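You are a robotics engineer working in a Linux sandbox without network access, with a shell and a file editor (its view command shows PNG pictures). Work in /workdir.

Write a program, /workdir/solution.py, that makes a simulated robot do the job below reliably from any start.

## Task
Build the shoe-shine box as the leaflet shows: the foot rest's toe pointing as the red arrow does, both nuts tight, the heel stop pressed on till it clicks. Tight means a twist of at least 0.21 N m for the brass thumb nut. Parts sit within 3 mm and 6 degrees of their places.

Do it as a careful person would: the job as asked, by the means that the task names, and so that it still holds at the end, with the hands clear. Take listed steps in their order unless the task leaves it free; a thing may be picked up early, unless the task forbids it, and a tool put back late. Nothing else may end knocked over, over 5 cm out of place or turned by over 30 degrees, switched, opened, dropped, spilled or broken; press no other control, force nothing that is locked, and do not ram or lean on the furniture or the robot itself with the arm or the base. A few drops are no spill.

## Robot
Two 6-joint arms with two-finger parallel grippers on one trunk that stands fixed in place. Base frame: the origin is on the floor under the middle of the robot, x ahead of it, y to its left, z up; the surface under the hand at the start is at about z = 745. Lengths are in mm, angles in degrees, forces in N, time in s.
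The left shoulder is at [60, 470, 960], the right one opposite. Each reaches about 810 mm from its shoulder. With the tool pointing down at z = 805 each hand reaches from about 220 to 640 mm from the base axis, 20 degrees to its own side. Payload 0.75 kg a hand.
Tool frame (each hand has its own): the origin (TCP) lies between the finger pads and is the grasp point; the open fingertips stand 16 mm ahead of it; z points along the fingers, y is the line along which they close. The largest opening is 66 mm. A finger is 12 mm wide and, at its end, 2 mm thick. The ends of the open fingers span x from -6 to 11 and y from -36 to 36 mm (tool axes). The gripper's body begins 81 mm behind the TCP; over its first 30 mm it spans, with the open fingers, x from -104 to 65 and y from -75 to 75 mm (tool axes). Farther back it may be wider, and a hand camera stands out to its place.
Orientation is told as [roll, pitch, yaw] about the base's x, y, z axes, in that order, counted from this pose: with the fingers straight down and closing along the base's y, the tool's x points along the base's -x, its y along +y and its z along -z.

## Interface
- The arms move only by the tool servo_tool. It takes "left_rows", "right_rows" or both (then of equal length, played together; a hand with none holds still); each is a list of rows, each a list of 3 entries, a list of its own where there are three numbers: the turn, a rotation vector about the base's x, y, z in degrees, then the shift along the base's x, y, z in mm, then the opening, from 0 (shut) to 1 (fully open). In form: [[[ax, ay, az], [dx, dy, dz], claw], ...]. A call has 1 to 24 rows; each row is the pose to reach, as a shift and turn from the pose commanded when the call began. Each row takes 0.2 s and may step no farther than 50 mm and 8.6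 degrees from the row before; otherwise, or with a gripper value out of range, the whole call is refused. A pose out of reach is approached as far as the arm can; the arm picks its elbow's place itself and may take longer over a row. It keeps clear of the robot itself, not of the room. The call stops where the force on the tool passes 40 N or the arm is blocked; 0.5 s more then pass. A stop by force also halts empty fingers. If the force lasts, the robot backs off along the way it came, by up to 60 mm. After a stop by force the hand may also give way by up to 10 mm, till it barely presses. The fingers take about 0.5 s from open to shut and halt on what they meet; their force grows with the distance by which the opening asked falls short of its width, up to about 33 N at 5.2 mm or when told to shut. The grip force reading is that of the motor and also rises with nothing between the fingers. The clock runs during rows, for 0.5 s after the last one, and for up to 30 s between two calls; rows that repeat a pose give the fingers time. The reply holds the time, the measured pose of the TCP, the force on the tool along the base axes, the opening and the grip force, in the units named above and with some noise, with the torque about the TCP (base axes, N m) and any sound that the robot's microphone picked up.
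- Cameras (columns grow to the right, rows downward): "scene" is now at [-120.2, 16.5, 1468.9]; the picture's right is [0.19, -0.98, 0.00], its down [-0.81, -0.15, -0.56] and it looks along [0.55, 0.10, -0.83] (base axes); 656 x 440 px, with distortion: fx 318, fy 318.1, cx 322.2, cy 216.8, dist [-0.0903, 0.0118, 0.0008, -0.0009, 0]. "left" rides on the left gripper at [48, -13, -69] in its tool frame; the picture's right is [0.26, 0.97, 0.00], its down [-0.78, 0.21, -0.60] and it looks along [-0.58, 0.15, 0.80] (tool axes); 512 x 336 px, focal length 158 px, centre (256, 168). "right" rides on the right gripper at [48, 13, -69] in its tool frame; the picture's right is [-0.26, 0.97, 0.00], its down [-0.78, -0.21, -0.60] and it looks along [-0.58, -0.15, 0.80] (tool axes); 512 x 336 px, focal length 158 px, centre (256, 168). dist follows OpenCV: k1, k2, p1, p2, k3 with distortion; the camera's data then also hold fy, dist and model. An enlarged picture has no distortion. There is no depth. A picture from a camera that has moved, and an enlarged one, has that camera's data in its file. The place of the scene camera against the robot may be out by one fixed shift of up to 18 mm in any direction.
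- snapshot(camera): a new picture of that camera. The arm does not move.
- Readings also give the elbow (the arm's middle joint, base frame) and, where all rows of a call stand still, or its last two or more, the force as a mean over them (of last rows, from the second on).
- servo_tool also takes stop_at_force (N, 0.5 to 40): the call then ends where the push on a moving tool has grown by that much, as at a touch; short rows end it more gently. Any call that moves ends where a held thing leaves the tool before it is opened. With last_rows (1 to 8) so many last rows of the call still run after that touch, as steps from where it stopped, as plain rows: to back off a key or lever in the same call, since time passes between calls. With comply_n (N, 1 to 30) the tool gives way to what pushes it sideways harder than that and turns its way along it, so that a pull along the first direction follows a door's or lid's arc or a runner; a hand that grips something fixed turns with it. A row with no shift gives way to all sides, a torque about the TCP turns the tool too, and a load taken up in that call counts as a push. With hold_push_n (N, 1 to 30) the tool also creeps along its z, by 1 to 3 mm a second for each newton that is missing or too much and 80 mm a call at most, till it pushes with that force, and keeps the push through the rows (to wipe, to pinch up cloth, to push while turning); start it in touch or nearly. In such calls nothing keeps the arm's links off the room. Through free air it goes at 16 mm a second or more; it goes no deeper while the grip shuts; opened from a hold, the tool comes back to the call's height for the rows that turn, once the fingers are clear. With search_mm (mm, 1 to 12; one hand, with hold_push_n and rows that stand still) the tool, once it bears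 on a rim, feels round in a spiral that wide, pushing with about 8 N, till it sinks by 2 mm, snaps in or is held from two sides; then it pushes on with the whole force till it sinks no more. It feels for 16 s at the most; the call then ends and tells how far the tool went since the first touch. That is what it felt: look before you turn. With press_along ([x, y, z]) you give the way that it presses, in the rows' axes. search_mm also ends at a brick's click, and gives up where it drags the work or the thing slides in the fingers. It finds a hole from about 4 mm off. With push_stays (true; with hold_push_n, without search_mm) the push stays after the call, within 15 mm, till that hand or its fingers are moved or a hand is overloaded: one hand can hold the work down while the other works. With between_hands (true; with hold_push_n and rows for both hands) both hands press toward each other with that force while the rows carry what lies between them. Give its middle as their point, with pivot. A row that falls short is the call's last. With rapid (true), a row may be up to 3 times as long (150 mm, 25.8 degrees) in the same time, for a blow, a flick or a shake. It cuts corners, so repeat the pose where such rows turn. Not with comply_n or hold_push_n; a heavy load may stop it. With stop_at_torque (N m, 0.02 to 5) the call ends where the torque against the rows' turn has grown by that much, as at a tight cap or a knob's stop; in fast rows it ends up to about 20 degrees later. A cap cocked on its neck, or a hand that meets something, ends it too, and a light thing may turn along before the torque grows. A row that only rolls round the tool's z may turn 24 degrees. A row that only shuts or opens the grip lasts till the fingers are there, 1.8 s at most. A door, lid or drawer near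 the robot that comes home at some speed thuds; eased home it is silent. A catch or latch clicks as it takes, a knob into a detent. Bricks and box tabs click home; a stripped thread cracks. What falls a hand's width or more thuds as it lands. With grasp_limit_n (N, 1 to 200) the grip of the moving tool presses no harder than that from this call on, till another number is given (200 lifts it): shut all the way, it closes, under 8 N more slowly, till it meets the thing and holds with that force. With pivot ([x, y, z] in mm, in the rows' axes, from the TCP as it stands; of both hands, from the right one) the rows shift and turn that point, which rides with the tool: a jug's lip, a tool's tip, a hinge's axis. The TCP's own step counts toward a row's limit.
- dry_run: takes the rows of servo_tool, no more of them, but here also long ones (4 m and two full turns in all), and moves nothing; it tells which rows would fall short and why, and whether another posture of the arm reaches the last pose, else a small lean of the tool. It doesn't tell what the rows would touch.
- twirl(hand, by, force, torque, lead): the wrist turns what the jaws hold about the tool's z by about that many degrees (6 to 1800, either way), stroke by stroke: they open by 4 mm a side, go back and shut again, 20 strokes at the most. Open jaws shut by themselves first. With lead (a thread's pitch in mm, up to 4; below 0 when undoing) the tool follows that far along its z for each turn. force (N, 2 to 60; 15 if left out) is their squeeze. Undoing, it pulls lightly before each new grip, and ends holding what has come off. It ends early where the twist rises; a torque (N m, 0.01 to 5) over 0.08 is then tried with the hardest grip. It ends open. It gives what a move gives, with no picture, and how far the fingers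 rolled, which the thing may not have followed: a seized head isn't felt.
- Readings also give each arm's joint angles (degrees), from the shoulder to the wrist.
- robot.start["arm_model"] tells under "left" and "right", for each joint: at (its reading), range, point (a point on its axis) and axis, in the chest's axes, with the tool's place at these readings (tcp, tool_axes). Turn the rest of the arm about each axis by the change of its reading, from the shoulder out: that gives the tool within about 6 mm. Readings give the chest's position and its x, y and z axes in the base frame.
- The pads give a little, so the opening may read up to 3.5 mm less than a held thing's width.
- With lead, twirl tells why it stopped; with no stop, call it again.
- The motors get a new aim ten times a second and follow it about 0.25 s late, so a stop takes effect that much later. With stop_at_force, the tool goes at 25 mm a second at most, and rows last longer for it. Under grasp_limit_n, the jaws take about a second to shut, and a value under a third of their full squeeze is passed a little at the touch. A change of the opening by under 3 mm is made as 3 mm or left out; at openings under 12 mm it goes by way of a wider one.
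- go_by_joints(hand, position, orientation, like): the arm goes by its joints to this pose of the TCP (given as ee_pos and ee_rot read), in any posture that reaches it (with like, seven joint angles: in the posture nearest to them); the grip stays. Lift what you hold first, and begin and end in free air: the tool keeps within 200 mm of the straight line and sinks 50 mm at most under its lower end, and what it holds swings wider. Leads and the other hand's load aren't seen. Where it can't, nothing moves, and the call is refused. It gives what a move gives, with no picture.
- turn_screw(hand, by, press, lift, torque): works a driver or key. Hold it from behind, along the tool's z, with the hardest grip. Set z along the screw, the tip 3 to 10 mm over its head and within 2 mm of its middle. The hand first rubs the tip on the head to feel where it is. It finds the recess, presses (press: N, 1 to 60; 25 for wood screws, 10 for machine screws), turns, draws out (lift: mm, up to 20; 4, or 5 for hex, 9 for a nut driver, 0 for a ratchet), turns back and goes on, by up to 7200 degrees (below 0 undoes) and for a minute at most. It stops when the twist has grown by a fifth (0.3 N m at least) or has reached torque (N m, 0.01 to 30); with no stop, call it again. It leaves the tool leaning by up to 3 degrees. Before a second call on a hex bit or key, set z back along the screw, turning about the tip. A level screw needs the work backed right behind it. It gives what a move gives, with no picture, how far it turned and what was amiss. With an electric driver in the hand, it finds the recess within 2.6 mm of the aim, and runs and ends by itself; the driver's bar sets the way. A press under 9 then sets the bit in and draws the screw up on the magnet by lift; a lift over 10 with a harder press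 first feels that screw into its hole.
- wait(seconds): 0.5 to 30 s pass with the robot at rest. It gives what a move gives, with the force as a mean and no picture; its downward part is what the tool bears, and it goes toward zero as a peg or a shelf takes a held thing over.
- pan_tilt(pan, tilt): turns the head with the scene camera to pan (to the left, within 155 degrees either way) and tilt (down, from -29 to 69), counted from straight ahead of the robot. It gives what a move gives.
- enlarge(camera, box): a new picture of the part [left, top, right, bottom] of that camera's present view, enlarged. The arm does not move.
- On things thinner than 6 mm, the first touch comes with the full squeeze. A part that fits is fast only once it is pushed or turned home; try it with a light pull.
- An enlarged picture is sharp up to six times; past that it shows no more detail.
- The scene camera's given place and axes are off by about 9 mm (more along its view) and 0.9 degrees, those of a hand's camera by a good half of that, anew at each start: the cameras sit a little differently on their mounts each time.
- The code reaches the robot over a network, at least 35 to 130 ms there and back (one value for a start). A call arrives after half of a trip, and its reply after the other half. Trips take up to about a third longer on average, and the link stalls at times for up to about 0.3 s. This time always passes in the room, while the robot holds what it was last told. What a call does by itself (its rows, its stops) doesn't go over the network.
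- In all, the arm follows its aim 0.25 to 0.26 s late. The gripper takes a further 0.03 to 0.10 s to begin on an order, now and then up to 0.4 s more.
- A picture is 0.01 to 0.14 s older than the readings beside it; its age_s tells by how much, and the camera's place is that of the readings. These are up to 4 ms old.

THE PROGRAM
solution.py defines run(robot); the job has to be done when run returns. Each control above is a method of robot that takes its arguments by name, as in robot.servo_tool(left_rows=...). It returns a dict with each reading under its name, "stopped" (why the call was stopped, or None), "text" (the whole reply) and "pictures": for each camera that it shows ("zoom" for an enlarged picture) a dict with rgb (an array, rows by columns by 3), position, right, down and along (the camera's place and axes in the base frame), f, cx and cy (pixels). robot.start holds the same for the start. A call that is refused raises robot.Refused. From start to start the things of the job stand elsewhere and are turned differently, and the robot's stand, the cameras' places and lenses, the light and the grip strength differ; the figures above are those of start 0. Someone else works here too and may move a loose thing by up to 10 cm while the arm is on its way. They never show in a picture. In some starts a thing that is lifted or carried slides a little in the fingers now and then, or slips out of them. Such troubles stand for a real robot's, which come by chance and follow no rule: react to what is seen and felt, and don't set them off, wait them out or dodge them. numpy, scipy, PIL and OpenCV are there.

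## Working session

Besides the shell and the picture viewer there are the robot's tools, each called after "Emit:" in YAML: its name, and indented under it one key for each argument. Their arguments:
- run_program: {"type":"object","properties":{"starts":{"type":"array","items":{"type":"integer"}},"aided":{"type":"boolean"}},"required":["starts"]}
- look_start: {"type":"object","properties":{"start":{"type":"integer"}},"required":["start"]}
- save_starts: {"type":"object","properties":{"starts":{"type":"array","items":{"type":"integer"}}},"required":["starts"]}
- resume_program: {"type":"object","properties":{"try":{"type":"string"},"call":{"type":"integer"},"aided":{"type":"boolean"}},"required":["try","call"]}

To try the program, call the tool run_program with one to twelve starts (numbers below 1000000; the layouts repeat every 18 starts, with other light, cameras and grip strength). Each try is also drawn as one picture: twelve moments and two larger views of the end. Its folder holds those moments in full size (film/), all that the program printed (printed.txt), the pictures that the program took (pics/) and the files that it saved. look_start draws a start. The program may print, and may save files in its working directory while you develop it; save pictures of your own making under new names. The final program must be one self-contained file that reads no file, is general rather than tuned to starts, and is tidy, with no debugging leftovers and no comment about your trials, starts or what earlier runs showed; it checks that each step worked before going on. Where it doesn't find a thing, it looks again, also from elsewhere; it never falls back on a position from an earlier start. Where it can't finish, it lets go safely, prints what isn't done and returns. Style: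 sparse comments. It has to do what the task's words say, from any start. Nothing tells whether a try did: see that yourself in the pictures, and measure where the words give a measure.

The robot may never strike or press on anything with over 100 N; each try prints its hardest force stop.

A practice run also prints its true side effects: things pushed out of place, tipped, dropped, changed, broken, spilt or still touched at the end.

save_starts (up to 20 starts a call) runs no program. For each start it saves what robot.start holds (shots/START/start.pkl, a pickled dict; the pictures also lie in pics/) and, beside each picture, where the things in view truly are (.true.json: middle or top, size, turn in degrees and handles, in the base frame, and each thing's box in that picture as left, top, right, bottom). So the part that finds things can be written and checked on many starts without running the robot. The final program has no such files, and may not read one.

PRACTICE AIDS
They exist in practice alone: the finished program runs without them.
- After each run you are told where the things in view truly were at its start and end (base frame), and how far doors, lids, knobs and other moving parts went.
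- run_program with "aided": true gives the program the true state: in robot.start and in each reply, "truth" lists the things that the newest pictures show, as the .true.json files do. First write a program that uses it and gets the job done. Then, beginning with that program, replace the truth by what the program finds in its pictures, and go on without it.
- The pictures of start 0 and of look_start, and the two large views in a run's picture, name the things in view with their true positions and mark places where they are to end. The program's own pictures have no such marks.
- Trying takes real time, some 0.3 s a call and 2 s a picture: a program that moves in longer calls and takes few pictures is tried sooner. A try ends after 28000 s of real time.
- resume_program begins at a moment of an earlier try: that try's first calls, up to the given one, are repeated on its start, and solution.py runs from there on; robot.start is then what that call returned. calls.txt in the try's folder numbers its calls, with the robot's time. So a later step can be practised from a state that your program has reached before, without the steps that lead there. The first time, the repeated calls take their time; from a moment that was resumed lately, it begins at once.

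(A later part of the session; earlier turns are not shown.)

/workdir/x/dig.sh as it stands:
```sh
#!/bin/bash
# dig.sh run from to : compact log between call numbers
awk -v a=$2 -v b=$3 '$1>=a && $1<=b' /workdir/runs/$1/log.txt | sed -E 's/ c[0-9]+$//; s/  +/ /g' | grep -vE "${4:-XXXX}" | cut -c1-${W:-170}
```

```bash
cd /workdir; W=170 x/dig.sh 035_start2024 549 640 | head -70; ls runs/035_start2024
```

```text
 551 fit#1 rail:0.35/396 | rail[-10.8 -2.5 -2.7 1.7 1.4 -1.8]
 551 tip in rail [11.1 0.1 9.6 -0.7 -2.5 -88.0] (639.8 -354.0 740.1 y133.0 t2.2)
 552 width 13.7
 556 recover t920
 556 resurvey t920
 556 park L t920
 558 park R t927
 566 fit#2 floo:0.61/180 divi:0.37/168 side:0.67/283 side:0.67/247 end :0.37/194 rail:0.72/263 post:0.53/87 post:0.73/153 post:0.50/112 post:0.57/169 | floo[0.7 -0.8 0.6 
 566 fit#3 rack:0.66/267 | rack[-0.4 -2.3 0.1 -0.0 0.0 -0.2]
 566 fit#4 brid:0.63/268 | brid[0.1 -0.0 -0.1 -0.0 0.0 -0.0]
 566 fit#5 foot:0.90/229 | foot[-0.1 0.0 0.1 -0.0 -0.0 -0.1]
 566 fit#6 rail:0.61/153 | rail[-4.7 1.9 -0.2 -0.0 0.0 1.5]
 566 fit#7 pill:0.75/83 | pill[0.3 -0.3 -0.0 -0.0 0.0 -4.4]
 566 fit#8 pill:0.82/95 | pill[-0.1 0.1 -0.0 -0.0 0.0 1.4]
 566 fit#9 nut:0.79/100 | nut[0.2 -0.4 0.0 0.0 -0.0 1.2]
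 566 fit#10 nut:0.70/108 | nut[-0.3 -1.0 -0.0 -0.0 -0.0 1.0]
 566 fit#11 heel:0.83/60 | heel[0.1 0.0 0.0 0.0 -0.0 0.4]
 566 search t934
 566 CK
 566 approach R rail(641.6 -358.7 740.1 y134.4 t2.2) g(0.0 64.0 20.5 y0.0 t0.0) t934
 567 inspect R rail(641.6 -358.7 740.1 y134.4 t2.2) t944
 568 fit#12 rail:0.31/259 | T[-0.3 0.0 -0.0 0.0 0.1 0.0] rail[0.0 1.3 -0.0 -0.0 0.0 0.0]
 569 -> False
 569 -> False
 569 CK
 569 approach R rail(622.8 -348.2 744.8 y136.0 t0.0) g(0.0 -4.0 20.5 y0.0 t0.0) t944
 570 inspect R rail(622.8 -348.2 744.8 y136.0 t0.0) t948
 571 fit#13 rail:0.21/252 | T[0.1 -0.0 1.0 -0.0 -0.1 -0.0] rail[-0.0 -0.3 0.1 0.0 0.0 -0.0]
 572 -> False
 572 -> False
 572 CK
 572 approach R rail(613.6 -349.4 744.9 y135.9 t0.0) g(0.0 -4.0 20.5 y0.0 t0.0) t948
 573 inspect R rail(613.6 -349.4 744.9 y135.9 t0.0) t952
 574 fit#14 rail:0.08/344 | T[0.3 0.0 -0.0 -0.0 0.0 0.0] rail[-0.0 -1.1 -0.0 -0.0 0.0 0.0]
 575 -> False
 575 -> False
 575 CK
 575 approach R rail(629.7 -342.4 745.1 y135.8 t0.0) g(0.0 -4.0 20.5 y0.0 t0.0) t952
 576 inspect R rail(629.7 -342.4 745.1 y135.8 t0.0) t957
 577 fit#15 rail:0.55/323 | T[-0.3 -0.1 -2.4 -0.4 -0.1 0.0] rail[0.3 0.9 0.3 0.1 0.0 0.0]
 577 -> False
 577 -> False
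 577 CK
 577 rake rail(635.5 -348.7 758.3 y135.6 t89.9) . t957
 577 approach R rail(635.5 -348.7 758.3 y135.6 t89.9) g(-23.2 -2.6 25.3 y120.6 t88.4) t957
 578 inspect R rail(635.5 -348.7 758.3 y135.6 t89.9) t960
 579 fit#16 rail:0.88/191 | T[-0.0 0.0 -0.0 -0.0 -0.0 -0.0] rail[0.0 0.0 -0.0 0.0 -0.0 0.0]
 579 -> True
 579 -> True
 581 mv miss [-0.62 -1.63 -0.29] [-0.17 0.04 0.05] F [-5.7 -1.5 0.5] w 0.0
 582 mv miss [-0.56 -0.44 0.27] [-0.02 0.07 -0.01] F [-2.8 -1.1 0.8] w 0.0
 583 mv miss [-1.46 0.66 0.29] [ 0.08 0.11 -0.01] F [-8.7 -0.7 0.5] w 0.0
 584 resurvey t969
 584 park L t969
 584 park R t969
 592 fit#17 floo:0.61/180 divi:0.37/168 side:0.67/283 side:0.67/247 end :0.37/194 rail:0.72/263 post:0.51/86 post:0.72/153 post:0.50/111 post:0.58/169 | floo[0.7 -0.8 0.6
 592 fit#18 rack:0.67/267 | rack[-0.5 -1.7 0.2 0.0 0.0 -0.2]
 592 fit#19 brid:0.63/268 | brid[0.0 -0.0 -0.1 -0.0 0.0 -0.0]
 592 fit#20 foot:0.90/229 | foot[-0.0 0.0 0.1 -0.0 -0.0 -0.0]
 592 fit#21 pill:0.74/86 | pill[0.2 -0.3 -0.0 -0.0 0.0 -5.5]
 592 fit#22 pill:0.83/94 | pill[-0.1 0.1 -0.0 -0.0 0.0 3.1]
 592 fit#23 nut:0.78/100 | nut[0.2 -0.3 -0.0 -0.0 -0.0 2.2]
 592 fit#24 nut:0.69/108 | nut[-0.3 -1.0 -0.0 -0.0 -0.0 0.9]
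 592 fit#25 heel:0.84/60 | heel[0.1 0.0 0.0 0.0 -0.0 0.5]
 592 search t975
 592 CK
 592 approach R rail(639.9 -365.5 745.0 y135.3 t0.0) g(0.0 -2.7 20.9 y-90.0 t6.0) t975
 594 inspect R rail(639.9 -365.5 745.0 y135.3 t0.0) t985
 595 fit#26 rail:0.88/339 | T[0.0 -0.0 -0.3 -0.2 -0.1 0.0] rail[0.1 -0.2 -0.0 0.0 0.0 -0.0]
 595 -> True
calls.txt
ck
dump
film
film.png
log.txt
look0.png
look1.png
moves.pkl
ov
pics
printed.txt
replies.txt
solution.py
```

View /workdir/runs/035_start2024/film.png

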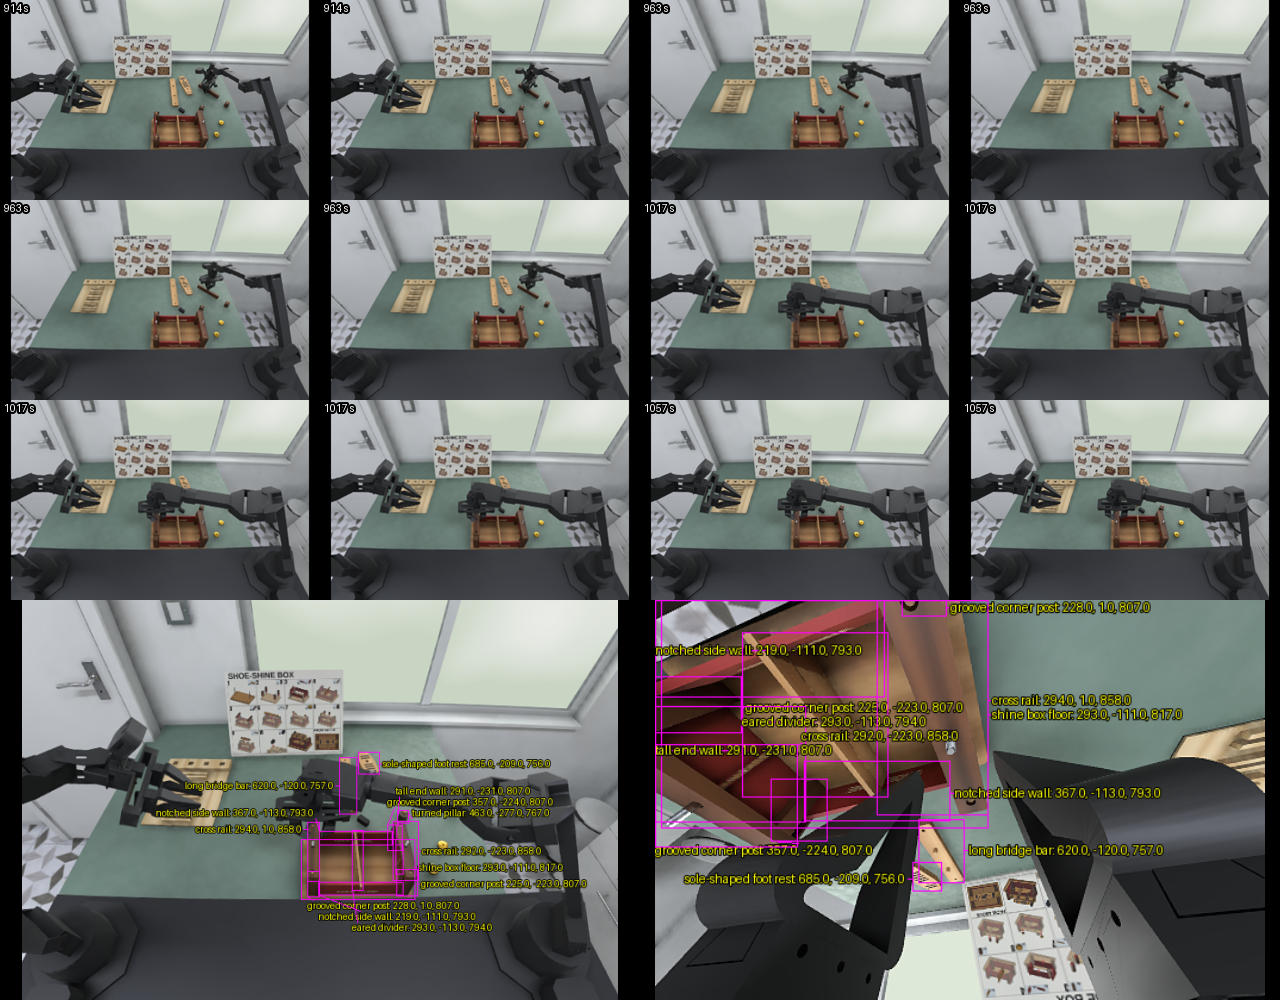

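```bash
cd /workdir; ./mk.sh; export OMP_NUM_THREADS=1 OPENBLAS_NUM_THREADS=1; cd /tmp; (timeout 570 python3 /workdir/x/mock.py 2 > /tmp/m2.txt 2>&1 &); (timeout 570 python3 /workdir/x/mock.py 7 > /tmp/m7.txt 2>&1 &); cd /workdir; cat src/a_geom.py src/b_parts.py src/c_vision.py
```

```text
"""Builds the shoe-shine box. Lengths are in mm, angles in radians."""
import functools
import itertools
import re
from collections import Counter, namedtuple
from contextlib import suppress

import cv2
import numpy as np
from numpy.linalg import inv, norm
from scipy.linalg import block_diag
from scipy.optimize import least_squares
from scipy.spatial import ConvexHull, cKDTree
from scipy.spatial.transform import Rotation

cv2.setNumThreads(1)
DEG = np.pi / 180
TABLE_Z = 745.0
UP = np.array([0.0, 0.0, 1.0])
DOWN = np.diag([-1.0, 1.0, -1.0])


# ---------------------------------------------------------------- geometry

def rot_x(a):
    c, s = np.cos(a), np.sin(a)
    return np.array([[1, 0, 0], [0, c, -s], [0, s, c]])


def rot_y(a):
    c, s = np.cos(a), np.sin(a)
    return np.array([[c, 0, s], [0, 1, 0], [-s, 0, c]])


def rot_z(a):
    c, s = np.cos(a), np.sin(a)
    return np.array([[c, -s, 0], [s, c, 0], [0, 0, 1]])


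def pose(p=(0, 0, 0), R=None):
    M = np.eye(4)
    M[:3, 3] = p
    if R is not None:
        M[:3, :3] = R
    return M


def flat(x, y, z=0.0, yaw=0.0):
    return pose((x, y, z), rot_z(yaw))


def raised(M, dz):
    return pose((0, 0, dz)) @ M


def apply(M, points):
    return np.asarray(points) @ M[:3, :3].T + M[:3, 3]


def rotvec(R):
    return Rotation.from_matrix(R).as_rotvec()


def rotmat(v):
    return cv2.Rodrigues(np.array(v, float))[0]


def twist(v):
    return pose(v[:3], rotmat(v[3:]))


def untwist(M):
    return np.r_[M[:3, 3], rotvec(M[:3, :3])]


def blend(A, B, s):
    return pose(A[:3, 3] + s * (B[:3, 3] - A[:3, 3]), rotmat(s * rotvec(B[:3, :3] @ A[:3, :3].T)) @ A[:3, :3])


def yaw_of(M):
    return np.arctan2(M[1, 0] - M[0, 1], M[0, 0] + M[1, 1])


def acos(c):
    return np.arccos(min(max(c, -1.0), 1.0))


def wrap(a, period=2 * np.pi):
    return (a + period / 2) % period - period / 2


def unit(v):
    return v / (norm(v, axis=-1, keepdims=True) + 1e-12)


def spread(shift, turn):
    """Six standard deviations from mm and degrees."""
    return np.r_[np.broadcast_to(shift, 3), np.broadcast_to(turn, 3) * DEG]


class Frame:
    def __init__(self, local, parent=None, model=None, kind=None):
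        self.local, self.parent, self.kind = local, parent, kind
        self.model = MODELS[kind] if kind else model

    @property
    def world(self):
        return self.local if self.parent is None else self.parent.world @ self.local

    def chain(self):
        return [self] + (self.parent.chain() if self.parent else [])

    def attach(self, parent):
        world = self.world
        self.parent, self.local = parent, world if parent is None else inv(parent.world) @ world


class Model:
    """A union of convex solids, each given as (corner points, material)."""

    def __init__(self, *solids, step=1.0):
        planes, owner, edges, self.faces = [], [], [], []
        for k, (points, _) in enumerate(solids):
            hull = ConvexHull(points)
            _, first, face = np.unique(hull.equations.round(4) + 0.0, axis=0, return_index=True, return_inverse=True)
            face = face.ravel()
            for i, j in zip(*np.nonzero(face[:, None] < face[hull.neighbors])):
                a, b = points[np.delete(hull.simplices[i], j)]
                n = int(np.ceil(norm(b - a) / step))
                sides = hull.equations[[i, hull.neighbors[i, j]], :3].ravel()
                edges.append(np.c_[a + np.outer(np.arange(n) + 0.5, (b - a) / n), np.tile(np.r_[(b - a) / n, sides], (n, 1))])
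            planes.append(hull.equations[first])
            owner += [k] * len(first)
        self.planes, self.owner = np.vstack(planes), np.array(owner)
        self.first = np.searchsorted(self.owner, np.arange(len(solids)))
        self.material = np.array([m for _, m in solids])
        self.points, self.steps, self.side_a, self.side_b = np.split(np.vstack(edges), 4, axis=1)
        self.smooth = (self.side_a * self.side_b).sum(1) > np.cos(24 * DEG)
        self.solids = [p for p, _ in solids]
        self.corners = np.vstack(self.solids)
        self.low, self.high = self.corners.min(0), self.corners.max(0)
        self.centre, self.lengthwise = (self.low + self.high) / 2, np.eye(3)[np.argmax(self.high - self.low)]
        self.radius = norm(self.corners - self.centre, axis=1).max()
        cloud = np.vstack([self.corners, self.points])
        self.cloud = cloud[np.unique((cloud // 5).astype(int), axis=0, return_index=True)[1]]
        self.body = self.solids[0] if self.radius > 160 else self.corners[ConvexHull(self.corners).vertices]

    def cast(self, origin, rays):
        """Distance along each ray to the first hit, and the plane that is hit."""
        slope = rays @ self.planes[:, :3].T
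        slope[slope == 0] = 1e-12
        t = -(self.planes[:, :3] @ origin + self.planes[:, 3]) / slope
        inward = np.where(slope < 0, t, -np.inf)
        enter = np.maximum.reduceat(inward, self.first, axis=1)
        leave = np.minimum.reduceat(np.where(slope > 0, t, np.inf), self.first, axis=1)
        enter[(enter > leave) | (enter < 0)] = np.inf
        solid = enter.argmin(1)
        return enter.min(1), np.where(self.owner == solid[:, None], inward, -np.inf).argmax(1)

    def distance(self, points):
        """A lower bound on the distance of each point; negative inside."""
        d = points @ self.planes[:, :3].T + self.planes[:, 3]
        return np.maximum.reduceat(d, self.first, axis=-1).min(-1)


def gap(a, A, b, B, enough=30.0):
    """Distance between two models at poses A and B, where it is under `enough`."""
    M, least = inv(A) @ B, enough
    if norm(apply(M, b.centre) - a.centre) < a.radius + b.radius + enough:
        for solid, other in ((a, b), (b, a)):
            p = apply(M, other.cloud)
            p = p[((p > solid.low - enough) & (p < solid.high + enough)).all(1)]
            least = min(least, solid.distance(p).min()) if len(p) else least
            M = inv(M)
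    return least


def slab(outline, z0, z1, material):
    return np.array([(x, y, z) for x, y in outline for z in (z0, z1)], float), material


def box(x, y, z, material):
    """Each of x, y, z is a (low, high) pair or a width about zero."""
    spans = [(-s / 2, s / 2) if np.isscalar(s) else s for s in (x, y, z)]
    return np.array(list(itertools.product(*spans)), float), material


def lathe(x, y, profile, material, sides=24):
    a = np.arange(sides) * 2 * np.pi / sides
    return np.vstack([np.c_[x + r * np.cos(a), y + r * np.sin(a), np.full(sides, z)] for r, z in profile]), material


def disc(x, y, diameter, z, material):
    return lathe(x, y, [(diameter / 2, z - 0.1), (diameter / 2, z + 0.02)], material)


def rounded(length, width, radius):
    a = np.linspace(0, np.pi / 2, 6)
    return [(sx * (length / 2 - radius + radius * np.cos(t)), sy * (width / 2 - radius + radius * np.sin(t)))
            for sx in (-1, 1) for sy in (-1, 1) for t in a]


# ---------------------------------------------------------------- the kit (origin: middle of the underside)

CLOTH, PINE, WALNUT, RED, BRASS, BLACK, STEEL, HOLE, BIRCH, PAPER, FINGER, ROBOT = range(12)
SIGNS = (-1, 1)
CORNERS = ((1, 1), (-1, 1), (-1, -1), (1, -1))
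SOLE = [(-94.5, 11), (-93.6, 15), (-91.5, 18.4), (-88.5, 20.4), (-84.5, 21.5), (38, 29.2), (45, 29.1), (52, 28),
        (89.5, 18.2), (94, 16.4), (97.2, 13.1), (99, 9.4), (99.5, 5.4)]


def peg(x, y, diameter, z0, z1):
    r = diameter / 2
    return lathe(x, y, [(r, z0), (r, z1 - 2.2), (r - 1, z1)], PINE)


def board(length, height, material, bevels=1):
    """A 6 mm board that is bevelled along its lower edge, or along both."""
    profile = [(1.6, 0), (3, 3.4)] + ([(3, height - 3.4), (1.6, height)] if bevels == 2 else [(3, height)])
    return np.array([(a * length / 2, b * y, z) for a, b in CORNERS for y, z in profile]), material


MODELS = {
    "floor": Model(slab(rounded(280, 190, 8), 3, 21, PINE), box(200, 120, (0, 3), HOLE),
                   slab([(40.7, -94.9), (40.7, -77.5), (60, -86.2)], 20.9, 21.02, STEEL),
                   *[box((112 * a - 8.2, 112 * a + 8.2), (66 * b - 8.2, 66 * b + 8.2), (20.9, 21.02), HOLE) for a, b in CORNERS],
                   *[lathe(112 * a, 0, [(2.9, 21), (2.9, 141.8), (2.1, 143)], STEEL, 16) for a in SIGNS]),
    "post": Model(box(15.6, 15.6, (0, 14), WALNUT), box((-14, 3.9), (-14, 3.9), (14, 98), WALNUT),
                  box((-7, 14), (-7, 14), (14, 98), WALNUT), box((11.1, 14), (-14, -7), (14, 98), WALNUT),
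                  box((-14, -7), (11.1, 14), (14, 98), WALNUT), peg(0, 0, 8, 98, 110)),
    "side wall": Model(board(209, 37, RED), box((-104.5, -3.6), 6, (37, 55), RED), box((3.6, 104.5), 6, (37, 55), RED)),
    "end wall": Model(board(117, 83, RED, 2)),
    "divider": Model(board(139.6, 37, PINE), box(163, 6, (37, 55), PINE)),
    "rail": Model(slab(rounded(28, 160, 3.5), 0, 14, WALNUT), disc(0, 0, 6.7, 14, HOLE),
                  *[disc(0, 66 * a, 8.5, 14, HOLE) for a in SIGNS]),
    "bridge": Model(slab(rounded(256, 40, 6.5), 0, 14, PINE), *[disc(112 * a, 0, 6.9, 14, HOLE) for a in SIGNS],
                    *[peg(45 * a, 0, 10, 14, 25) for a in SIGNS]),
    "nut": Model(lathe(0, 0, [(9.5, 0), (9.5, 6)], BRASS), lathe(0, 0, [(14.7, 6), (14.7, 15), (13.7, 16)], BRASS),
                 disc(0, 0, 6.4, 16, HOLE)),
    "pillar": Model(lathe(0, 0, [(14, 0), (14, 11), (11, 16.6)], WALNUT), lathe(0, 0, [(11, 16.6), (14, 22), (14, 34)], WALNUT),
                    peg(0, 0, 10, 34, 45)),
    "foot rest": Model(slab(SOLE + [(x, -y) for x, y in SOLE], 0, 13, PINE), *[disc(45 * a, 0, 10.5, 13, HOLE) for a in SIGNS],
                       *[lathe(-77, 10 * a, [(2.5, 13), (2.5, 22)], STEEL, 16) for a in SIGNS],
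                       *[box((x - 3, x + 3), 33.4, (12.9, 13.02), STEEL) for x in (-22.3, -10.3, 1.7, 13.7, 25.7, 61.7, 73.7)]),
    "heel stop": Model(slab(rounded(17.8, 37.6, 4.5), 0, 16.5, BLACK)),
    "rack": Model(box((-115, 178), 224, (0, 6), BIRCH), box((127, 178), 224, (6, 21), BIRCH),
                  *[box((x + 8 * a - 4.5, x + 8 * a + 4.5), 90, (6, 20), BIRCH) for x in (-94, -47, 0, 47, 94) for a in SIGNS]),
    "leaflet": Model((np.array([(x, y, z) for x, z in ((0, 0), (140, 252), (150, 0)) for y in (-211, 211)], float), PAPER)),
}
KIT = {"bridge": 1, "foot rest": 1, "rail": 2, "post": 4, "pillar": 2, "nut": 2, "heel stop": 1}
HALF_TURNS = [flat(0, 0), flat(0, 0, 0, np.pi)]
QUARTER_TURNS = [flat(0, 0, 0, k * np.pi / 2) for k in range(4)]
ROUND, LONG = ("nut", "pillar"), ("rail", "bridge", "foot rest")
RESTS = {"post": [rot_y(a * DEG) for a in (0, 90, 76, 104)], "pillar": [rot_y(0), rot_y(np.pi / 2)]}
RACK_SLOTS = ((-94, "divider"), (-47, "side wall"), (0, "side wall"), (47, "end wall"), (94, "end wall"))

# Per material: mean tone, its scatter, and how the hues go with each other and with brightness.
TONES = np.array([
    (.01, .00, 4.68, .025, .02, .30, .30, .04, .03), (.36, -.27, 4.89, .03, .045, .36, -.42, -.10, .16),
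    (.42, -.17, 3.95, .04, .06, .65, -.77, -.11, .16), (1.06, -.05, 3.79, .10, .045, .30, 1.03, -.08, .12),
    (.24, -.61, 4.81, .05, .21, .51, -.29, -.11, .45), (.12, .08, 3.71, .025, .025, .39, .07, .03, .04),
    (.25, -.12, 4.80, .08, .14, .45, -.50, .00, .00), (.44, -.39, 3.60, .15, .25, .60, -.50, .00, .00),
    (.29, -.19, 4.50, .025, .035, .38, -.34, -.07, .05), (.15, .03, 5.10, .022, .03, .25, .00, .00, .00),
    (.13, .05, 3.83, .03, .03, .49, .00, .02, .02), (.13, .05, 3.83, .03, .03, .49, .00, .02, .02)])
TONE_MEAN = TONES[:, :3]
TONE_ROOT = np.array([np.array([[1, -a, a * c - b], [0, 1, -c], [0, 0, 1]]) / t[3:6, None] for t in TONES for a, b, c in [t[6:]]])

FINGER_TIP = [(-1.45, 0, 16), (8.75, 0, 16), (-1.45, 1, 16), (8.75, 1, 16),
              (-17.25, 4.2, -30), (17.15, 5.1, -30), (-15.25, 21.8, -30), (17.15, 23.8, -30)]
FINGER_BASE = [(x, y, z) for x, z in ((-17, -28), (17.5, -28), (-29, -58), (26, -42), (26, -58)) for y in (5, 27)]


def fingers(width, material):
    solids = [(FINGER_TIP, material), (FINGER_BASE, ROBOT)]
    return Model(*[((np.array(p) + [0, width / 2, 0]) * [1, s, 1], m) for p, m in solids for s in SIGNS],
                 step=1.0 if material == FINGER else 4.0)


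# ---------------------------------------------------------------- fitting models to pictures

class View:
    """An undistorted picture, the frame of its camera and what may hide things in it."""

    def __init__(self, picture, frame, cloth=None, blockers=()):
        self.frame, self.cloth, self.blockers = frame, cloth, list(blockers)
        self.f, self.centre = picture["f"], np.array([picture["cx"], picture["cy"]]) - 0.5
        self.rgb = cv2.GaussianBlur(picture["rgb"].astype(np.float32), (0, 0), 0.8)
        self.size = np.array(self.rgb.shape[1::-1])

    def project(self, p):
        return self.centre + self.f * p[..., :2] / np.maximum(p[..., 2:], 1.0)

    def pixels(self, points):
        return self.project(apply(inv(self.frame.world), points))

    def holds(self, uv, margin=0):
        return ((uv >= margin) & (uv <= self.size - 1 - margin)).all(-1)

    def rays(self, uv):
        return unit(np.c_[(uv - self.centre) / self.f, np.ones(len(uv))]) @ self.frame.world[:3, :3].T

    def colours(self, uv, image=None):
        uv = uv.astype(np.float32)
        return cv2.remap(self.rgb if image is None else image, uv[..., 0], uv[..., 1], cv2.INTER_LINEAR,
                         borderMode=cv2.BORDER_REPLICATE)

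    def trace(self, uv, things, blocked=True, subject=None):
        """Distance, material and surface normal of what each pixel shows; the subject wins over what it touches."""
        eye, rays = self.frame.world[:3, 3], self.rays(uv)
        depth = (eye[2] - TABLE_Z + 2) / np.maximum(-rays[:, 2], 1e-3)
        material, normal = np.full(len(uv), CLOTH), np.tile(UP, (len(uv), 1))
        for thing in itertools.chain(things, self.blockers if blocked else ()):
            M, model = thing.world, thing.model
            to_centre = apply(M, model.centre) - eye
            near = np.nonzero(to_centre @ to_centre - np.maximum(rays @ to_centre, 0) ** 2 < model.radius ** 2)[0]
            if len(near):
                t, plane = model.cast((eye - M[:3, 3]) @ M[:3, :3], rays[near] @ M[:3, :3])
                t += 2.5 * (subject not in (None, thing) and thing.kind is not None)
                hit = t < depth[near]
                near, plane = near[hit], plane[hit]
                depth[near], material[near] = t[hit], model.material[model.owner[plane]]
                normal[near] = model.planes[plane, :3] @ M[:3, :3].T
        return depth, material, normal


def tone(rgb):
    """Two hue coordinates and the brightness, all logarithmic."""
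    c = np.log(rgb + 6.0)
    return np.stack([c[..., 0] - c[..., 1], c[..., 2] - c[..., 1], c.mean(-1)], -1)


def cloth_tone(view):
    """The camera's colour cast and exposure, as the table's cloth shows them."""
    x, y = np.meshgrid(np.arange(240, 700, 8), np.arange(-440, 560, 8))
    uv = view.pixels(np.c_[x.ravel(), y.ravel(), np.full(x.size, TABLE_Z)])
    t = tone(view.colours(uv[view.holds(uv, 3)][None]))[0]
    t = t[t[:, 2] > np.median(t[:, 2]) - 0.6]
    return np.median(t[t[:, 0] < np.percentile(t[:, 0], 10) + 0.08], axis=0) - [0, 0, 4.78]


def mismatch(view, rgb, material):
    """Squared distance of colours from the materials' tones; red or green at full scale may be brighter than it shows."""
    d = tone(rgb) - view.cloth - TONE_MEAN[material]
    d = np.einsum("...ij,...j->...i", TONE_ROOT[material], d)
    d[..., :2] *= 1 - np.clip((rgb[..., :2] - 238) / 14, 0, 0.9) * (d[..., :2] * [-1, 1] > 0)
    return (d * d).sum(-1)


def likeness(view, rgb, material):
    """From 0 to 1: how well the colours suit the materials."""
    return np.ones(rgb.shape[:-1]) if view.cloth is None else 1 / (1 + (mismatch(view, rgb, material) / 16) ** 2)


def materials(view, rgb):
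    """The probability of each material, along a new last axis."""
    odds = np.full(rgb.shape[:-1] + (len(TONES),), 1e-9, np.float32)
    for m in (CLOTH, PINE, WALNUT, RED, BRASS, BLACK, BIRCH, PAPER):
        odds[..., m] = np.linalg.det(TONE_ROOT[m]) ** 0.7 / (1 + mismatch(view, rgb, m) / 6) ** 4
    odds[..., PAPER] *= np.clip((252 - rgb[..., 0]) / 10, 0.1, 1)
    return odds / odds.sum(-1, keepdims=True)


class Edges:
    """Points on a thing's visible edges and how much each place along their normals looks like that edge."""

    def __init__(self, view, thing, things, reach, most=350):
        self.view, self.thing, self.reach, self.count = view, thing, reach, 0
        model, M = thing.model, inv(view.frame.world) @ thing.world
        to_eye = inv(M)[:3, 3] - model.points
        front_a, front_b = (to_eye * model.side_a).sum(1) > 0, (to_eye * model.side_b).sum(1) > 0
        i = np.nonzero(np.where(model.smooth, front_a != front_b, front_a | front_b))[0]
        p = apply(M, model.points[i])
        uv = view.project(p)
        step = view.project(p + model.steps[i] @ M[:3, :3].T) - uv
        length = norm(step, axis=1) * (view.holds(uv, 5) & (p[:, 2] > 20))
        keep = np.diff(np.cumsum(length) // max(3.0, length.sum() / (3 * most)), prepend=0) > 0
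        if not keep.any():
            return
        i, p, uv, along = i[keep], p[keep], uv[keep], unit(step[keep])
        across = along[:, ::-1] * [1, -1]
        things = [thing] + [t for t in things if t is not thing]
        depth, material, normal = view.trace(np.vstack([uv, uv - 2.5 * across, uv + 2.5 * across]), things, subject=thing)
        material, normal = material.reshape(3, -1)[1:], normal.reshape(3, -1, 3)[1:]
        keep = (depth[:len(uv)] > norm(p, axis=1) - 0.4) & (material != ROBOT).all(0)
        keep &= (material[0] != material[1]) | ((normal[0] * normal[1]).sum(1) < 0.8)
        keep = np.nonzero(keep)[0]
        keep = keep[::len(keep) // most + 1]
        self.count = len(keep)
        if self.count:
            self.index, self.p, self.uv, self.across = i[keep], p[keep], uv[keep], across[keep]
            self.material, self.normal = material[:, keep], normal[:, keep]
            self.search(along[keep])

    def search(self, along):
        view, offsets = self.view, np.arange(-self.reach - 3, self.reach + 4)
        grid = self.uv[:, None] + offsets[:, None] * self.across[:, None]
        rgb = sum(view.colours(grid + s * along[:, None]) for s in (-2, 0, 2)) / 3
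        slope = norm(rgb[:, 2:] - rgb[:, :-2], axis=2)
        lo, mid, hi = slope[:, 1:-3], slope[:, 2:-2], slope[:, 3:-1]
        before, after = rgb[:, :-6], rgb[:, 6:]
        contrast = norm(after - before, axis=2) / (0.06 * np.minimum(before, after).mean(2) + 7)
        score = ((mid >= lo) & (mid > hi) & view.holds(grid[:, 3:-3], 2)) * contrast ** 3 / (1 + contrast ** 3)
        score *= np.minimum(mid / (0.25 * norm(after - before, axis=2) + 1e-6), 1) ** 2
        for side, rgb in enumerate((before, after)):
            material = self.material[side][:, None]
            floor = np.where(material == CLOTH, 0.3, 0.1)
            score *= floor + (1 - floor) * likeness(view, rgb, material)
        rise = self.normal[1, :, 2] - self.normal[0, :, 2]
        lit = (self.material[0] == self.material[1]) & (abs(rise) > 0.7)
        score[lit[:, None] & ((after - before).sum(2) * rise[:, None] < 0)] *= 0.2
        best, rows = np.argsort(-score, axis=1)[:, :4], np.arange(self.count)[:, None]
        self.weight = score[rows, best]
        self.offset = best - self.reach + np.clip(0.5 * (hi - lo) / np.maximum(2 * mid - lo - hi, 1e-6), -0.5, 0.5)[rows, best]

    def jacobian(self, frames):
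        view, p = self.view, self.p
        camera = view.frame.world
        pull = np.c_[self.across, -(self.across * p[:, :2]).sum(1) / p[:, 2]] * (view.f / p[:, 2:])
        columns = []
        for frame in frames:
            sign = (frame in self.thing.chain()) - (frame in view.frame.chain())
            M = inv(frame.world) @ camera
            force = sign * pull @ M[:3, :3].T
            columns += [force, np.cross(apply(M, p), force)]
        return np.hstack(columns)

    def support(self, within=1.3):
        """Number of points that have their edge where the model puts it."""
        return (self.weight * np.exp(-0.5 * (self.offset / within) ** 2)).max(1).sum() if self.count else 0.0

    def share(self, within=1.3):
        return self.support(within) / max(self.count, 12)


def pooled(edges):
    return sum(e.support() for e in edges) / max(sum(e.count for e in edges), 12)


def settle(J, offset, weight, info, pull, x, widths):
    """Robust least squares, narrowing in on the edge candidates."""
    for width in widths:
        w = weight * np.exp(-0.5 * ((offset - (J @ x)[:, None]) / width) ** 2)
        total = w.sum(1)
        trust = total / (total + 0.1) / max(width, 2.0) ** 2
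        H = (J.T * trust) @ J + info
        x = np.linalg.solve(H, J.T @ (trust * (w * offset).sum(1) / (total + 1e-9)) + pull)
    return x, H, np.log1p(w.max(1) / 0.1).sum()


def fit(pairs, free, things=(), reach=None, rounds=(6, 4)):
    """Moves the free frames until the models lie on the pictures' edges.

    pairs: (view, thing); free: frame -> six standard deviations or a covariance, in its own axes.
    Returns the edges of each pair and the covariance of the frames.
    """
    frames = list(free)
    prior = [frame.local for frame in frames]
    cov = block_diag(*[np.diag(s ** 2) if s.ndim == 1 else s for s in free.values()]) + 1e-12 * np.eye(6 * len(frames))
    H = info = inv(cov)
    for k, span in enumerate(((reach,) if reach else ()) + rounds):
        edges = [e for e in (Edges(view, thing, things, span) for view, thing in pairs) if e.count]
        if not edges:
            break
        J = np.vstack([e.jacobian(frames) for e in edges])
        offset, weight = np.vstack([e.offset for e in edges]), np.vstack([e.weight for e in edges])
        away = np.concatenate([untwist(inv(M) @ frame.local) for M, frame in zip(prior, frames)])
        starts, widths = [np.zeros(len(info))], [2.5, 2, 1.5, 1.2, 1.2]
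        if reach and k == 0:
            trials = np.random.default_rng(0).standard_normal((1500, len(info))) @ np.linalg.cholesky(cov).T
            some = slice(None, None, len(J) // 250 + 1)
            width = max(reach / 9, 2.0)
            miss = (offset[some] - (trials @ J[some].T)[..., None]).astype(np.float32) / width
            votes = (weight[some].astype(np.float32) / (1 + miss * miss) ** 2).max(2).sum(1)
            starts += list(trials[np.argsort(-votes)[:7]])
            widths = [width * 1.3, width, width, width * 0.7, 2.5, 2, 2, 1.5]
        results = [settle(J, offset, weight, info, -info @ away, x, widths) for x in starts]
        x, H, _ = max(results, key=lambda r: r[2] - 3 * (r[0] + away) @ info @ (r[0] + away))
        for frame, v in zip(frames, x.reshape(-1, 6)):
            frame.local = frame.local @ twist(v)
    return [Edges(view, thing, things, 4) for view, thing in pairs], inv(H)


def mosaic(tiles, f=1000.0):
    """Joins enlarged pictures from one camera pose."""
    ends = [(np.array([[0, 0], t["rgb"].shape[1::-1]]) - [t["cx"], t["cy"]]) * f / t["f"] for t in tiles]
    low, high = np.floor(np.min(ends, (0, 1))), np.max(ends, (0, 1))
    rgb = np.zeros((*(high - low).astype(int)[::-1], 3), np.uint8)
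    for tile, (corner, _) in sorted(zip(tiles, ends), key=lambda pair: pair[0]["f"]):
        k = f / tile["f"]
        cv2.warpAffine(tile["rgb"], np.c_[k * np.eye(2), corner - low + (k - 1) / 2], rgb.shape[1::-1], rgb,
                       cv2.INTER_LINEAR, cv2.BORDER_TRANSPARENT)
    return dict(tiles[0], rgb=rgb, f=f, cx=-low[0], cy=-low[1])
```

```bash
cd /workdir; cat src/d_find.py
```

```text
# ---------------------------------------------------------------- finding things on the table

LOOKS_LIKE = np.eye(len(TONES), dtype=np.float32)
for _material, _seen_as, _weight in ((PINE, BIRCH, 0.8), (PINE, BRASS, 0.6), (WALNUT, BIRCH, 0.4), (WALNUT, PAPER, 0.25),
                                     (BIRCH, PINE, 0.5), (BIRCH, WALNUT, 0.4), (STEEL, slice(1, None), 0.7), (HOLE, slice(1, None), 0.7)):
    LOOKS_LIKE[_material, _seen_as] = _weight


def family(thing, things):
    return [thing] + [t for t in things if t is not thing and thing in t.chain()]


def rest_on(kind, R, x, y, ground=TABLE_Z):
    """The pose with this turn whose middle is over (x, y) and whose lowest point is on the ground."""
    model = MODELS[kind]
    centre = R @ model.centre
    return pose((x - centre[0], y - centre[1], ground - (model.corners @ R[2]).min()), R)


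def loose(thing, shift, turn, lift=0.2, tilt=0.1):
    """Covariance, in the thing's own axes, of a pose that is mostly free along the table."""
    R, c = thing.world[:3, :3].T, thing.model.centre
    J = np.block([[R, np.cross(np.eye(3), c) @ R], [np.zeros((3, 3)), R]])
    return J @ np.diag(spread((shift, shift, lift), (tilt, tilt, turn)) ** 2) @ J.T


def leeway(thing):
    """How far a resting thing may be off in height and tilt: a leaning one more."""
    return (3, 6) if abs(wrap(acos(thing.world[2, 2]), np.pi / 2)) > 4 * DEG else (0.5, 0.1)


def colour_share(view, thing, things):
    """How well the colours suit the thing where it should show, and how much of it shows."""
    corners = np.clip(view.pixels(apply(thing.world, thing.model.corners)), -0.4 * view.size, 1.4 * view.size)
    uv = np.random.default_rng(0).uniform(corners.min(0), corners.max(0), (400, 2))
    depth, material, _ = view.trace(uv, [thing], False)
    own = material != CLOTH
    shown = own & view.holds(uv) & (view.trace(uv, [t for t in things if t is not thing])[0] > depth)
    if shown.sum() < 5:
        return 0.0, 0.0
    odds = materials(view, view.colours(uv[shown][None]))[0]
    return (odds * LOOKS_LIKE[material[shown]]).sum(1).mean(), shown.sum() / own.sum()


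class Survey:
    """A view laid flat on the table's plane, searched by colour and outline."""

    CELL, LOW, HIGH = 2.5, np.array([150, -760]), np.array([1100, 860])

    def __init__(self, view, table=None):
        self.view, self.eye = view, view.frame.world[:3, 3]
        x, y = np.meshgrid(*[np.arange(a, b, self.CELL) for a, b in zip(self.LOW, self.HIGH)], indexing="ij")
        p = apply(inv(view.frame.world), np.stack([x, y, np.full_like(x, TABLE_Z)], -1))
        uv = view.project(p)
        self.seen = view.holds(uv) & (p[..., 2] > 20)
        self.odds = np.zeros((*x.shape, len(TONES)), np.float32)
        self.odds[self.seen] = materials(view, view.colours(uv)[self.seen])
        self.table = self.outline_of(CLOTH, 3) if table is None else table
        self.seen &= ~self.cover(view.blockers)

    def outline_of(self, material, size, within=1):
        mask = cv2.morphologyEx(((self.odds[..., material] > 0.7) * within).astype(np.uint8), cv2.MORPH_OPEN, np.ones((size, size)))
        contour = max(cv2.findContours(mask, cv2.RETR_EXTERNAL, cv2.CHAIN_APPROX_SIMPLE)[0], key=cv2.contourArea)
        return (cv2.convexHull(contour)[:, 0, ::-1] * self.CELL + self.LOW).astype(np.float32)

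    def cells(self, points):
        scale = (self.eye[2] - TABLE_Z) / np.maximum(self.eye[2] - points[..., 2:], 10)
        return (self.eye[:2] + (points[..., :2] - self.eye[:2]) * scale - self.LOW) / self.CELL

    def above(self, cell, z):
        return self.eye[:2] + (cell * self.CELL + self.LOW - self.eye[:2]) * (self.eye[2] - z) / (self.eye[2] - TABLE_Z)

    def fill(self, outlines):
        mask = np.zeros(self.seen.shape, np.uint8)
        for cells in outlines:
            cv2.fillConvexPoly(mask, cv2.convexHull(np.clip(cells[:, ::-1], -9e3, 9e3).round().astype(np.int32)), 1)
        return mask > 0

    def cover(self, things):
        return self.fill(self.cells(apply(t.world, p)) for t in things for p in t.model.solids)

    def leaflet(self):
        inside = cv2.erode(self.fill([(self.table - self.LOW) / self.CELL]).astype(np.uint8), np.ones((21, 21)))
        inside = inside * (cv2.blur(self.odds[..., CLOTH], (5, 5)) < 0.03)
        hull = self.outline_of(PAPER, 2, inside)
        sides = np.roll(hull, -1, 0) - hull
        k = np.argmax(abs(sides[:, 1]) * (hull[:, 0] < hull[:, 0].min() + 90))
        yaw = wrap(np.arctan2(-sides[k, 0], sides[k, 1]), np.pi)
        local = (hull - hull[k]) @ rot_z(yaw)[:2, :2]
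        front = local[local[:, 0] < 25, 1]
        return flat(*hull[k], TABLE_Z, yaw) @ flat(0, (front.min() + front.max()) / 2)

    def candidates(self, thing, things, count):
        """The likeliest (turn, cell) of the thing among what the other things leave unexplained."""
        kin = family(thing, things)
        others = [t for t in things if t not in kin]
        own = thing.model.material[0]
        odds = self.odds @ LOOKS_LIKE[[t.model.material[0] for t in kin]].max(0)
        odds *= 1 - 0.4 * self.cover([t for t in others if t.kind == "leaflet"])
        odds = np.where(self.cover([t for t in others if t.kind in ("rack", "floor")]),
                        self.odds[..., own] * (1, 0.3)[own in (PINE, BIRCH)], odds)
        hidden = self.cover([t for t in others if t.kind not in ("rack", "floor", "leaflet")]) | ~self.seen
        inner, outer = (cv2.blur(np.where(hidden, fill, odds), (2, 2)) for fill in (0.3, 0.1))
        stride = 1 + (thing.model.radius > 40) + (thing.model.radius > 140)
        seeds = cv2.blur(outer, (5, 5)) * self.fill([(self.table - self.LOW) / self.CELL])
        seeds = np.argwhere(seeds[::stride, ::stride] > 0.25) * stride
        shape = np.vstack([apply(inv(thing.world) @ t.world, t.model.body) for t in kin]) - thing.model.centre
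        tiles, found = seeds // 40, []
        for tile in np.unique(tiles, axis=0):
            cells = seeds[(tiles == tile).all(1)]
            for rest in RESTS.get(thing.kind, [np.eye(3)]):
                upright, body = rest[2, 2] > 0.99, shape @ rest.T
                height = TABLE_Z - body[:, 2].min()
                centre = np.r_[self.above(cells.mean(0), height), height]
                period = np.pi * {"post": 0.5, "rack": 2}.get(upright and thing.kind, 1)
                steps = 1 if upright and thing.kind in ROUND else int(period * norm(body[:, :2], axis=1).max() / (4 + 2 * stride)) + 2
                for yaw in np.arange(steps) * period / steps:
                    at = cells[:, None] + self.template(self.cells(centre + body @ rot_z(yaw).T) - cells.mean(0), 1 + stride / 2)
                    at = np.ravel_multi_index((at[..., 0], at[..., 1]), inner.shape, mode="clip")
                    score = inner.take(at[:, :64]).mean(1) - 0.7 * outer.take(at[:, 64:]).mean(1)
                    found += [(score[k] + 0.04 * upright, rot_z(yaw) @ rest, cells[k]) for k in np.argsort(-score)[:2]]
        chosen = []
        for score, R, cell in sorted(found, key=lambda f: -f[0]):
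            if score < 0.2 or len(chosen) == count:
                break
            near = [S for S, c in chosen if norm(cell - c) * self.CELL < 12 + 0.1 * thing.model.radius]
            if not any(abs(R[2, 2] - S[2, 2]) < 0.5 and (thing.kind in ROUND + ("post",) or np.trace(R @ S.T) > 2.5) for S in near):
                chosen.append((R, cell))
        return chosen

    @staticmethod
    def template(cells, margin):
        """64 cells inside an outline and 32 just outside."""
        hull = cv2.convexHull(cells.astype(np.float32))[:, 0]
        hull = np.vstack([hull, hull[:1]])
        arc = np.r_[0, np.cumsum(norm(np.diff(hull, axis=0), axis=1))]
        ring = np.stack([np.interp(np.arange(32) * arc[-1] / 32, arc, c) for c in hull.T], 1)
        out = unit((np.roll(ring, -1, 0) - np.roll(ring, 1, 0))[:, ::-1] * [1, -1]) * margin
        return np.vstack([ring - out, 0.6 * ring + 0.4 * ring.mean(0), ring + 1.2 * out]).round().astype(int)

    def poses(self, thing, things, count):
        others = [t for t in things if thing not in t.chain()]
        for R, cell in self.candidates(thing, things, count):
            height = rest_on(thing.kind, R, 0, 0)[2, 3] + R[2] @ thing.model.centre
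            for rise in (0, 6, 21):
                x, y = self.above(cell, height + rise)
                if abs(ground_at(x, y, others) - TABLE_Z - rise) < 2 or rise == 0 and ground_at(x, y, others) < TABLE_Z + 7:
                    for turn in HALF_TURNS[:1 + (thing.kind in ("foot rest", "floor") or R[2, 2] < 0.9)]:
                        yield rest_on(thing.kind, turn[:3, :3] @ R, x, y, TABLE_Z + rise)


def judge(thing, things, views, reach=None):
    """Fits the thing, with what it carries, to the views and tells from 0 to 1 how well it fits."""
    kin = family(thing, things)
    others = [t for t in things if t not in kin]
    tilt = acos(thing.world[2, 2])
    leaning = leeway(thing)[0] > 1
    free = loose(thing, 5, 5 if thing.model.radius > 70 else 14, *leeway(thing))
    edges, _ = fit([(v, t) for v in views for t in kin], {thing: free}, others + kin, reach, (4,))
    colours, shown = np.array([colour_share(e.view, e.thing, others + kin) for e in edges]).T
    if shown.max() < 0.1 or any(gap(thing.model, thing.world, t.model, t.world, 0) < -4.5 for t in others):
        return 0.0
    score = np.average(np.sqrt([e.share() for e in edges] * colours), weights=shown)
    return score * shown.max() ** 0.25 * (0.85 if leaning else 0.92 if tilt > 0.5 else 1)


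def evidence(thing, things, views):
    """Edge points that are seen where the thing's pose puts them, less a share of all that should be."""
    return sum(e.support(2) - 0.4 * e.count for e in (Edges(view, thing, things, 4, 3000) for view in views))


def turn_post(post, things, views):
    """Gives the post the quarter turn in which its grooves are seen."""
    start, trials = post.local, []
    for turn in QUARTER_TURNS:
        post.local = start @ turn
        trials.append((evidence(post, things, views), post.local))
    post.local = max(trials, key=lambda t: t[0])[1]


def look_alikes(thing):
    """Changes of pose that leave most of a thing's outline as it is."""
    if thing.kind == "post":
        return [flat(0, 0, 0, a * DEG) for a in (22, 45, -22)] if thing.world[2, 2] > 0.7 else [pose((0, 0, 112), rot_x(np.pi))]
    if thing.kind in LONG:
        return [pose(d * thing.model.lengthwise) for d in (-28, -14, 14, 28)] + [flat(5, 0, 0, np.pi)] * (thing.kind == "foot rest")
    return []


def on_edge(thing):
    return thing.kind in LONG and thing.world[2, 2] < 0.5


def rolls(thing):
    """Changes of pose that set a long part on its edge, or flat again."""
    M, model = thing.world, thing.model
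    place = *apply(M, model.centre)[:2], apply(M, model.corners)[:, 2].min()
    turns = [M[:3, :3] @ rotmat(s * np.pi / 2 * model.lengthwise) for s in SIGNS if thing.kind in LONG]
    return [inv(M) @ rest_on(thing.kind, R, *place) for R in turns if R[2, 2] > -0.5]


def refit(thing, things, view, reach, changes=()):
    """Fits the thing from its present pose and from those that look much the same."""
    start, trials = thing.local, []
    for change in [EYE, *look_alikes(thing), *changes]:
        thing.local = start @ change
        score = judge(thing, things, [view], reach)
        if thing.kind == "post":
            turn_post(thing, things, [view])
            score = judge(thing, things, [view], reach // 2)
        elif score:
            score = 1 + evidence(thing, things, [view]) / 1000
        trials.append((score + 0.015 * (change is EYE), thing.local))
    thing.local = max(trials, key=lambda t: t[0])[1]


def by_arrow(floor, views):
    """The floor's pose, turned about if that is where its red arrow is."""
    spots = np.array([apply(floor.world @ M, [(44, -90, 21), (44, -82, 21), (47, -86, 21), (53, -86, 21)]) for M in HALF_TURNS])
    red = sum(materials(v, v.colours(v.pixels(spots)))[..., RED] * v.holds(v.pixels(spots)) for v in views)
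    return floor.local @ HALF_TURNS[red.sum(1).argmax()]


def locate(lost, things, survey, shunned=()):
    """Finds the lost things among the known ones, the surest first, but not at shunned poses; returns those that stay lost."""
    view, sought, lost = survey.view, lost, list(lost)
    reach = int(11 * view.f / (survey.eye[2] - TABLE_Z))
    for least in (0.66, 0.5, 0.4):
        known = [t for t in things if not set(lost) & set(t.chain())]
        options = []
        for thing in {t.kind: t for t in lost}.values():
            present, before = known + family(thing, things), thing.local
            count = 2 + 2 * sum(t.kind == thing.kind for t in lost) * (1 + (thing.kind in RESTS)) - (thing.model.radius > 150)
            for thing.local in list(survey.poses(thing, present, count)):
                score = judge(thing, present, [view], reach)
                if score > least and all(norm((thing.local - M)[:3] @ np.r_[thing.model.centre, 1]) > 12 for M in shunned):
                    options.append((score + 0.0005 * thing.model.radius, thing.kind, thing.local, survey.cover([thing])))
            thing.local = before
        taken = np.zeros_like(survey.seen)
        for _, kind, M, mask in sorted(options, key=lambda o: -o[0]):
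            thing = next((t for t in lost if t.kind == kind), None)
            if thing and (mask & taken).sum() < 0.4 * mask.sum():
                about_turn = kind == "floor" and M[:3, 0] @ thing.local[:3, 0] < 0
                thing.local, taken = M @ HALF_TURNS[int(about_turn)], taken | mask
                lost.remove(thing)
        if not lost:
            break
    known = [t for t in things if not set(lost) & set(t.chain())]
    for thing in sought:
        if thing.kind in LONG and thing not in lost:
            refit(thing, known, view, reach)
    return lost


def ground_at(x, y, things):
    """The height of the table, or of the floor or rack, under a point."""
    tops = [TABLE_Z]
    for thing in things:
        if thing.kind in ("rack", "floor"):
            eye = apply(inv(thing.world), (x, y, TABLE_Z + 30))
            tops.append(TABLE_Z + 30 - thing.model.cast(eye, -UP[None])[0][0])
    return max(tops)
```

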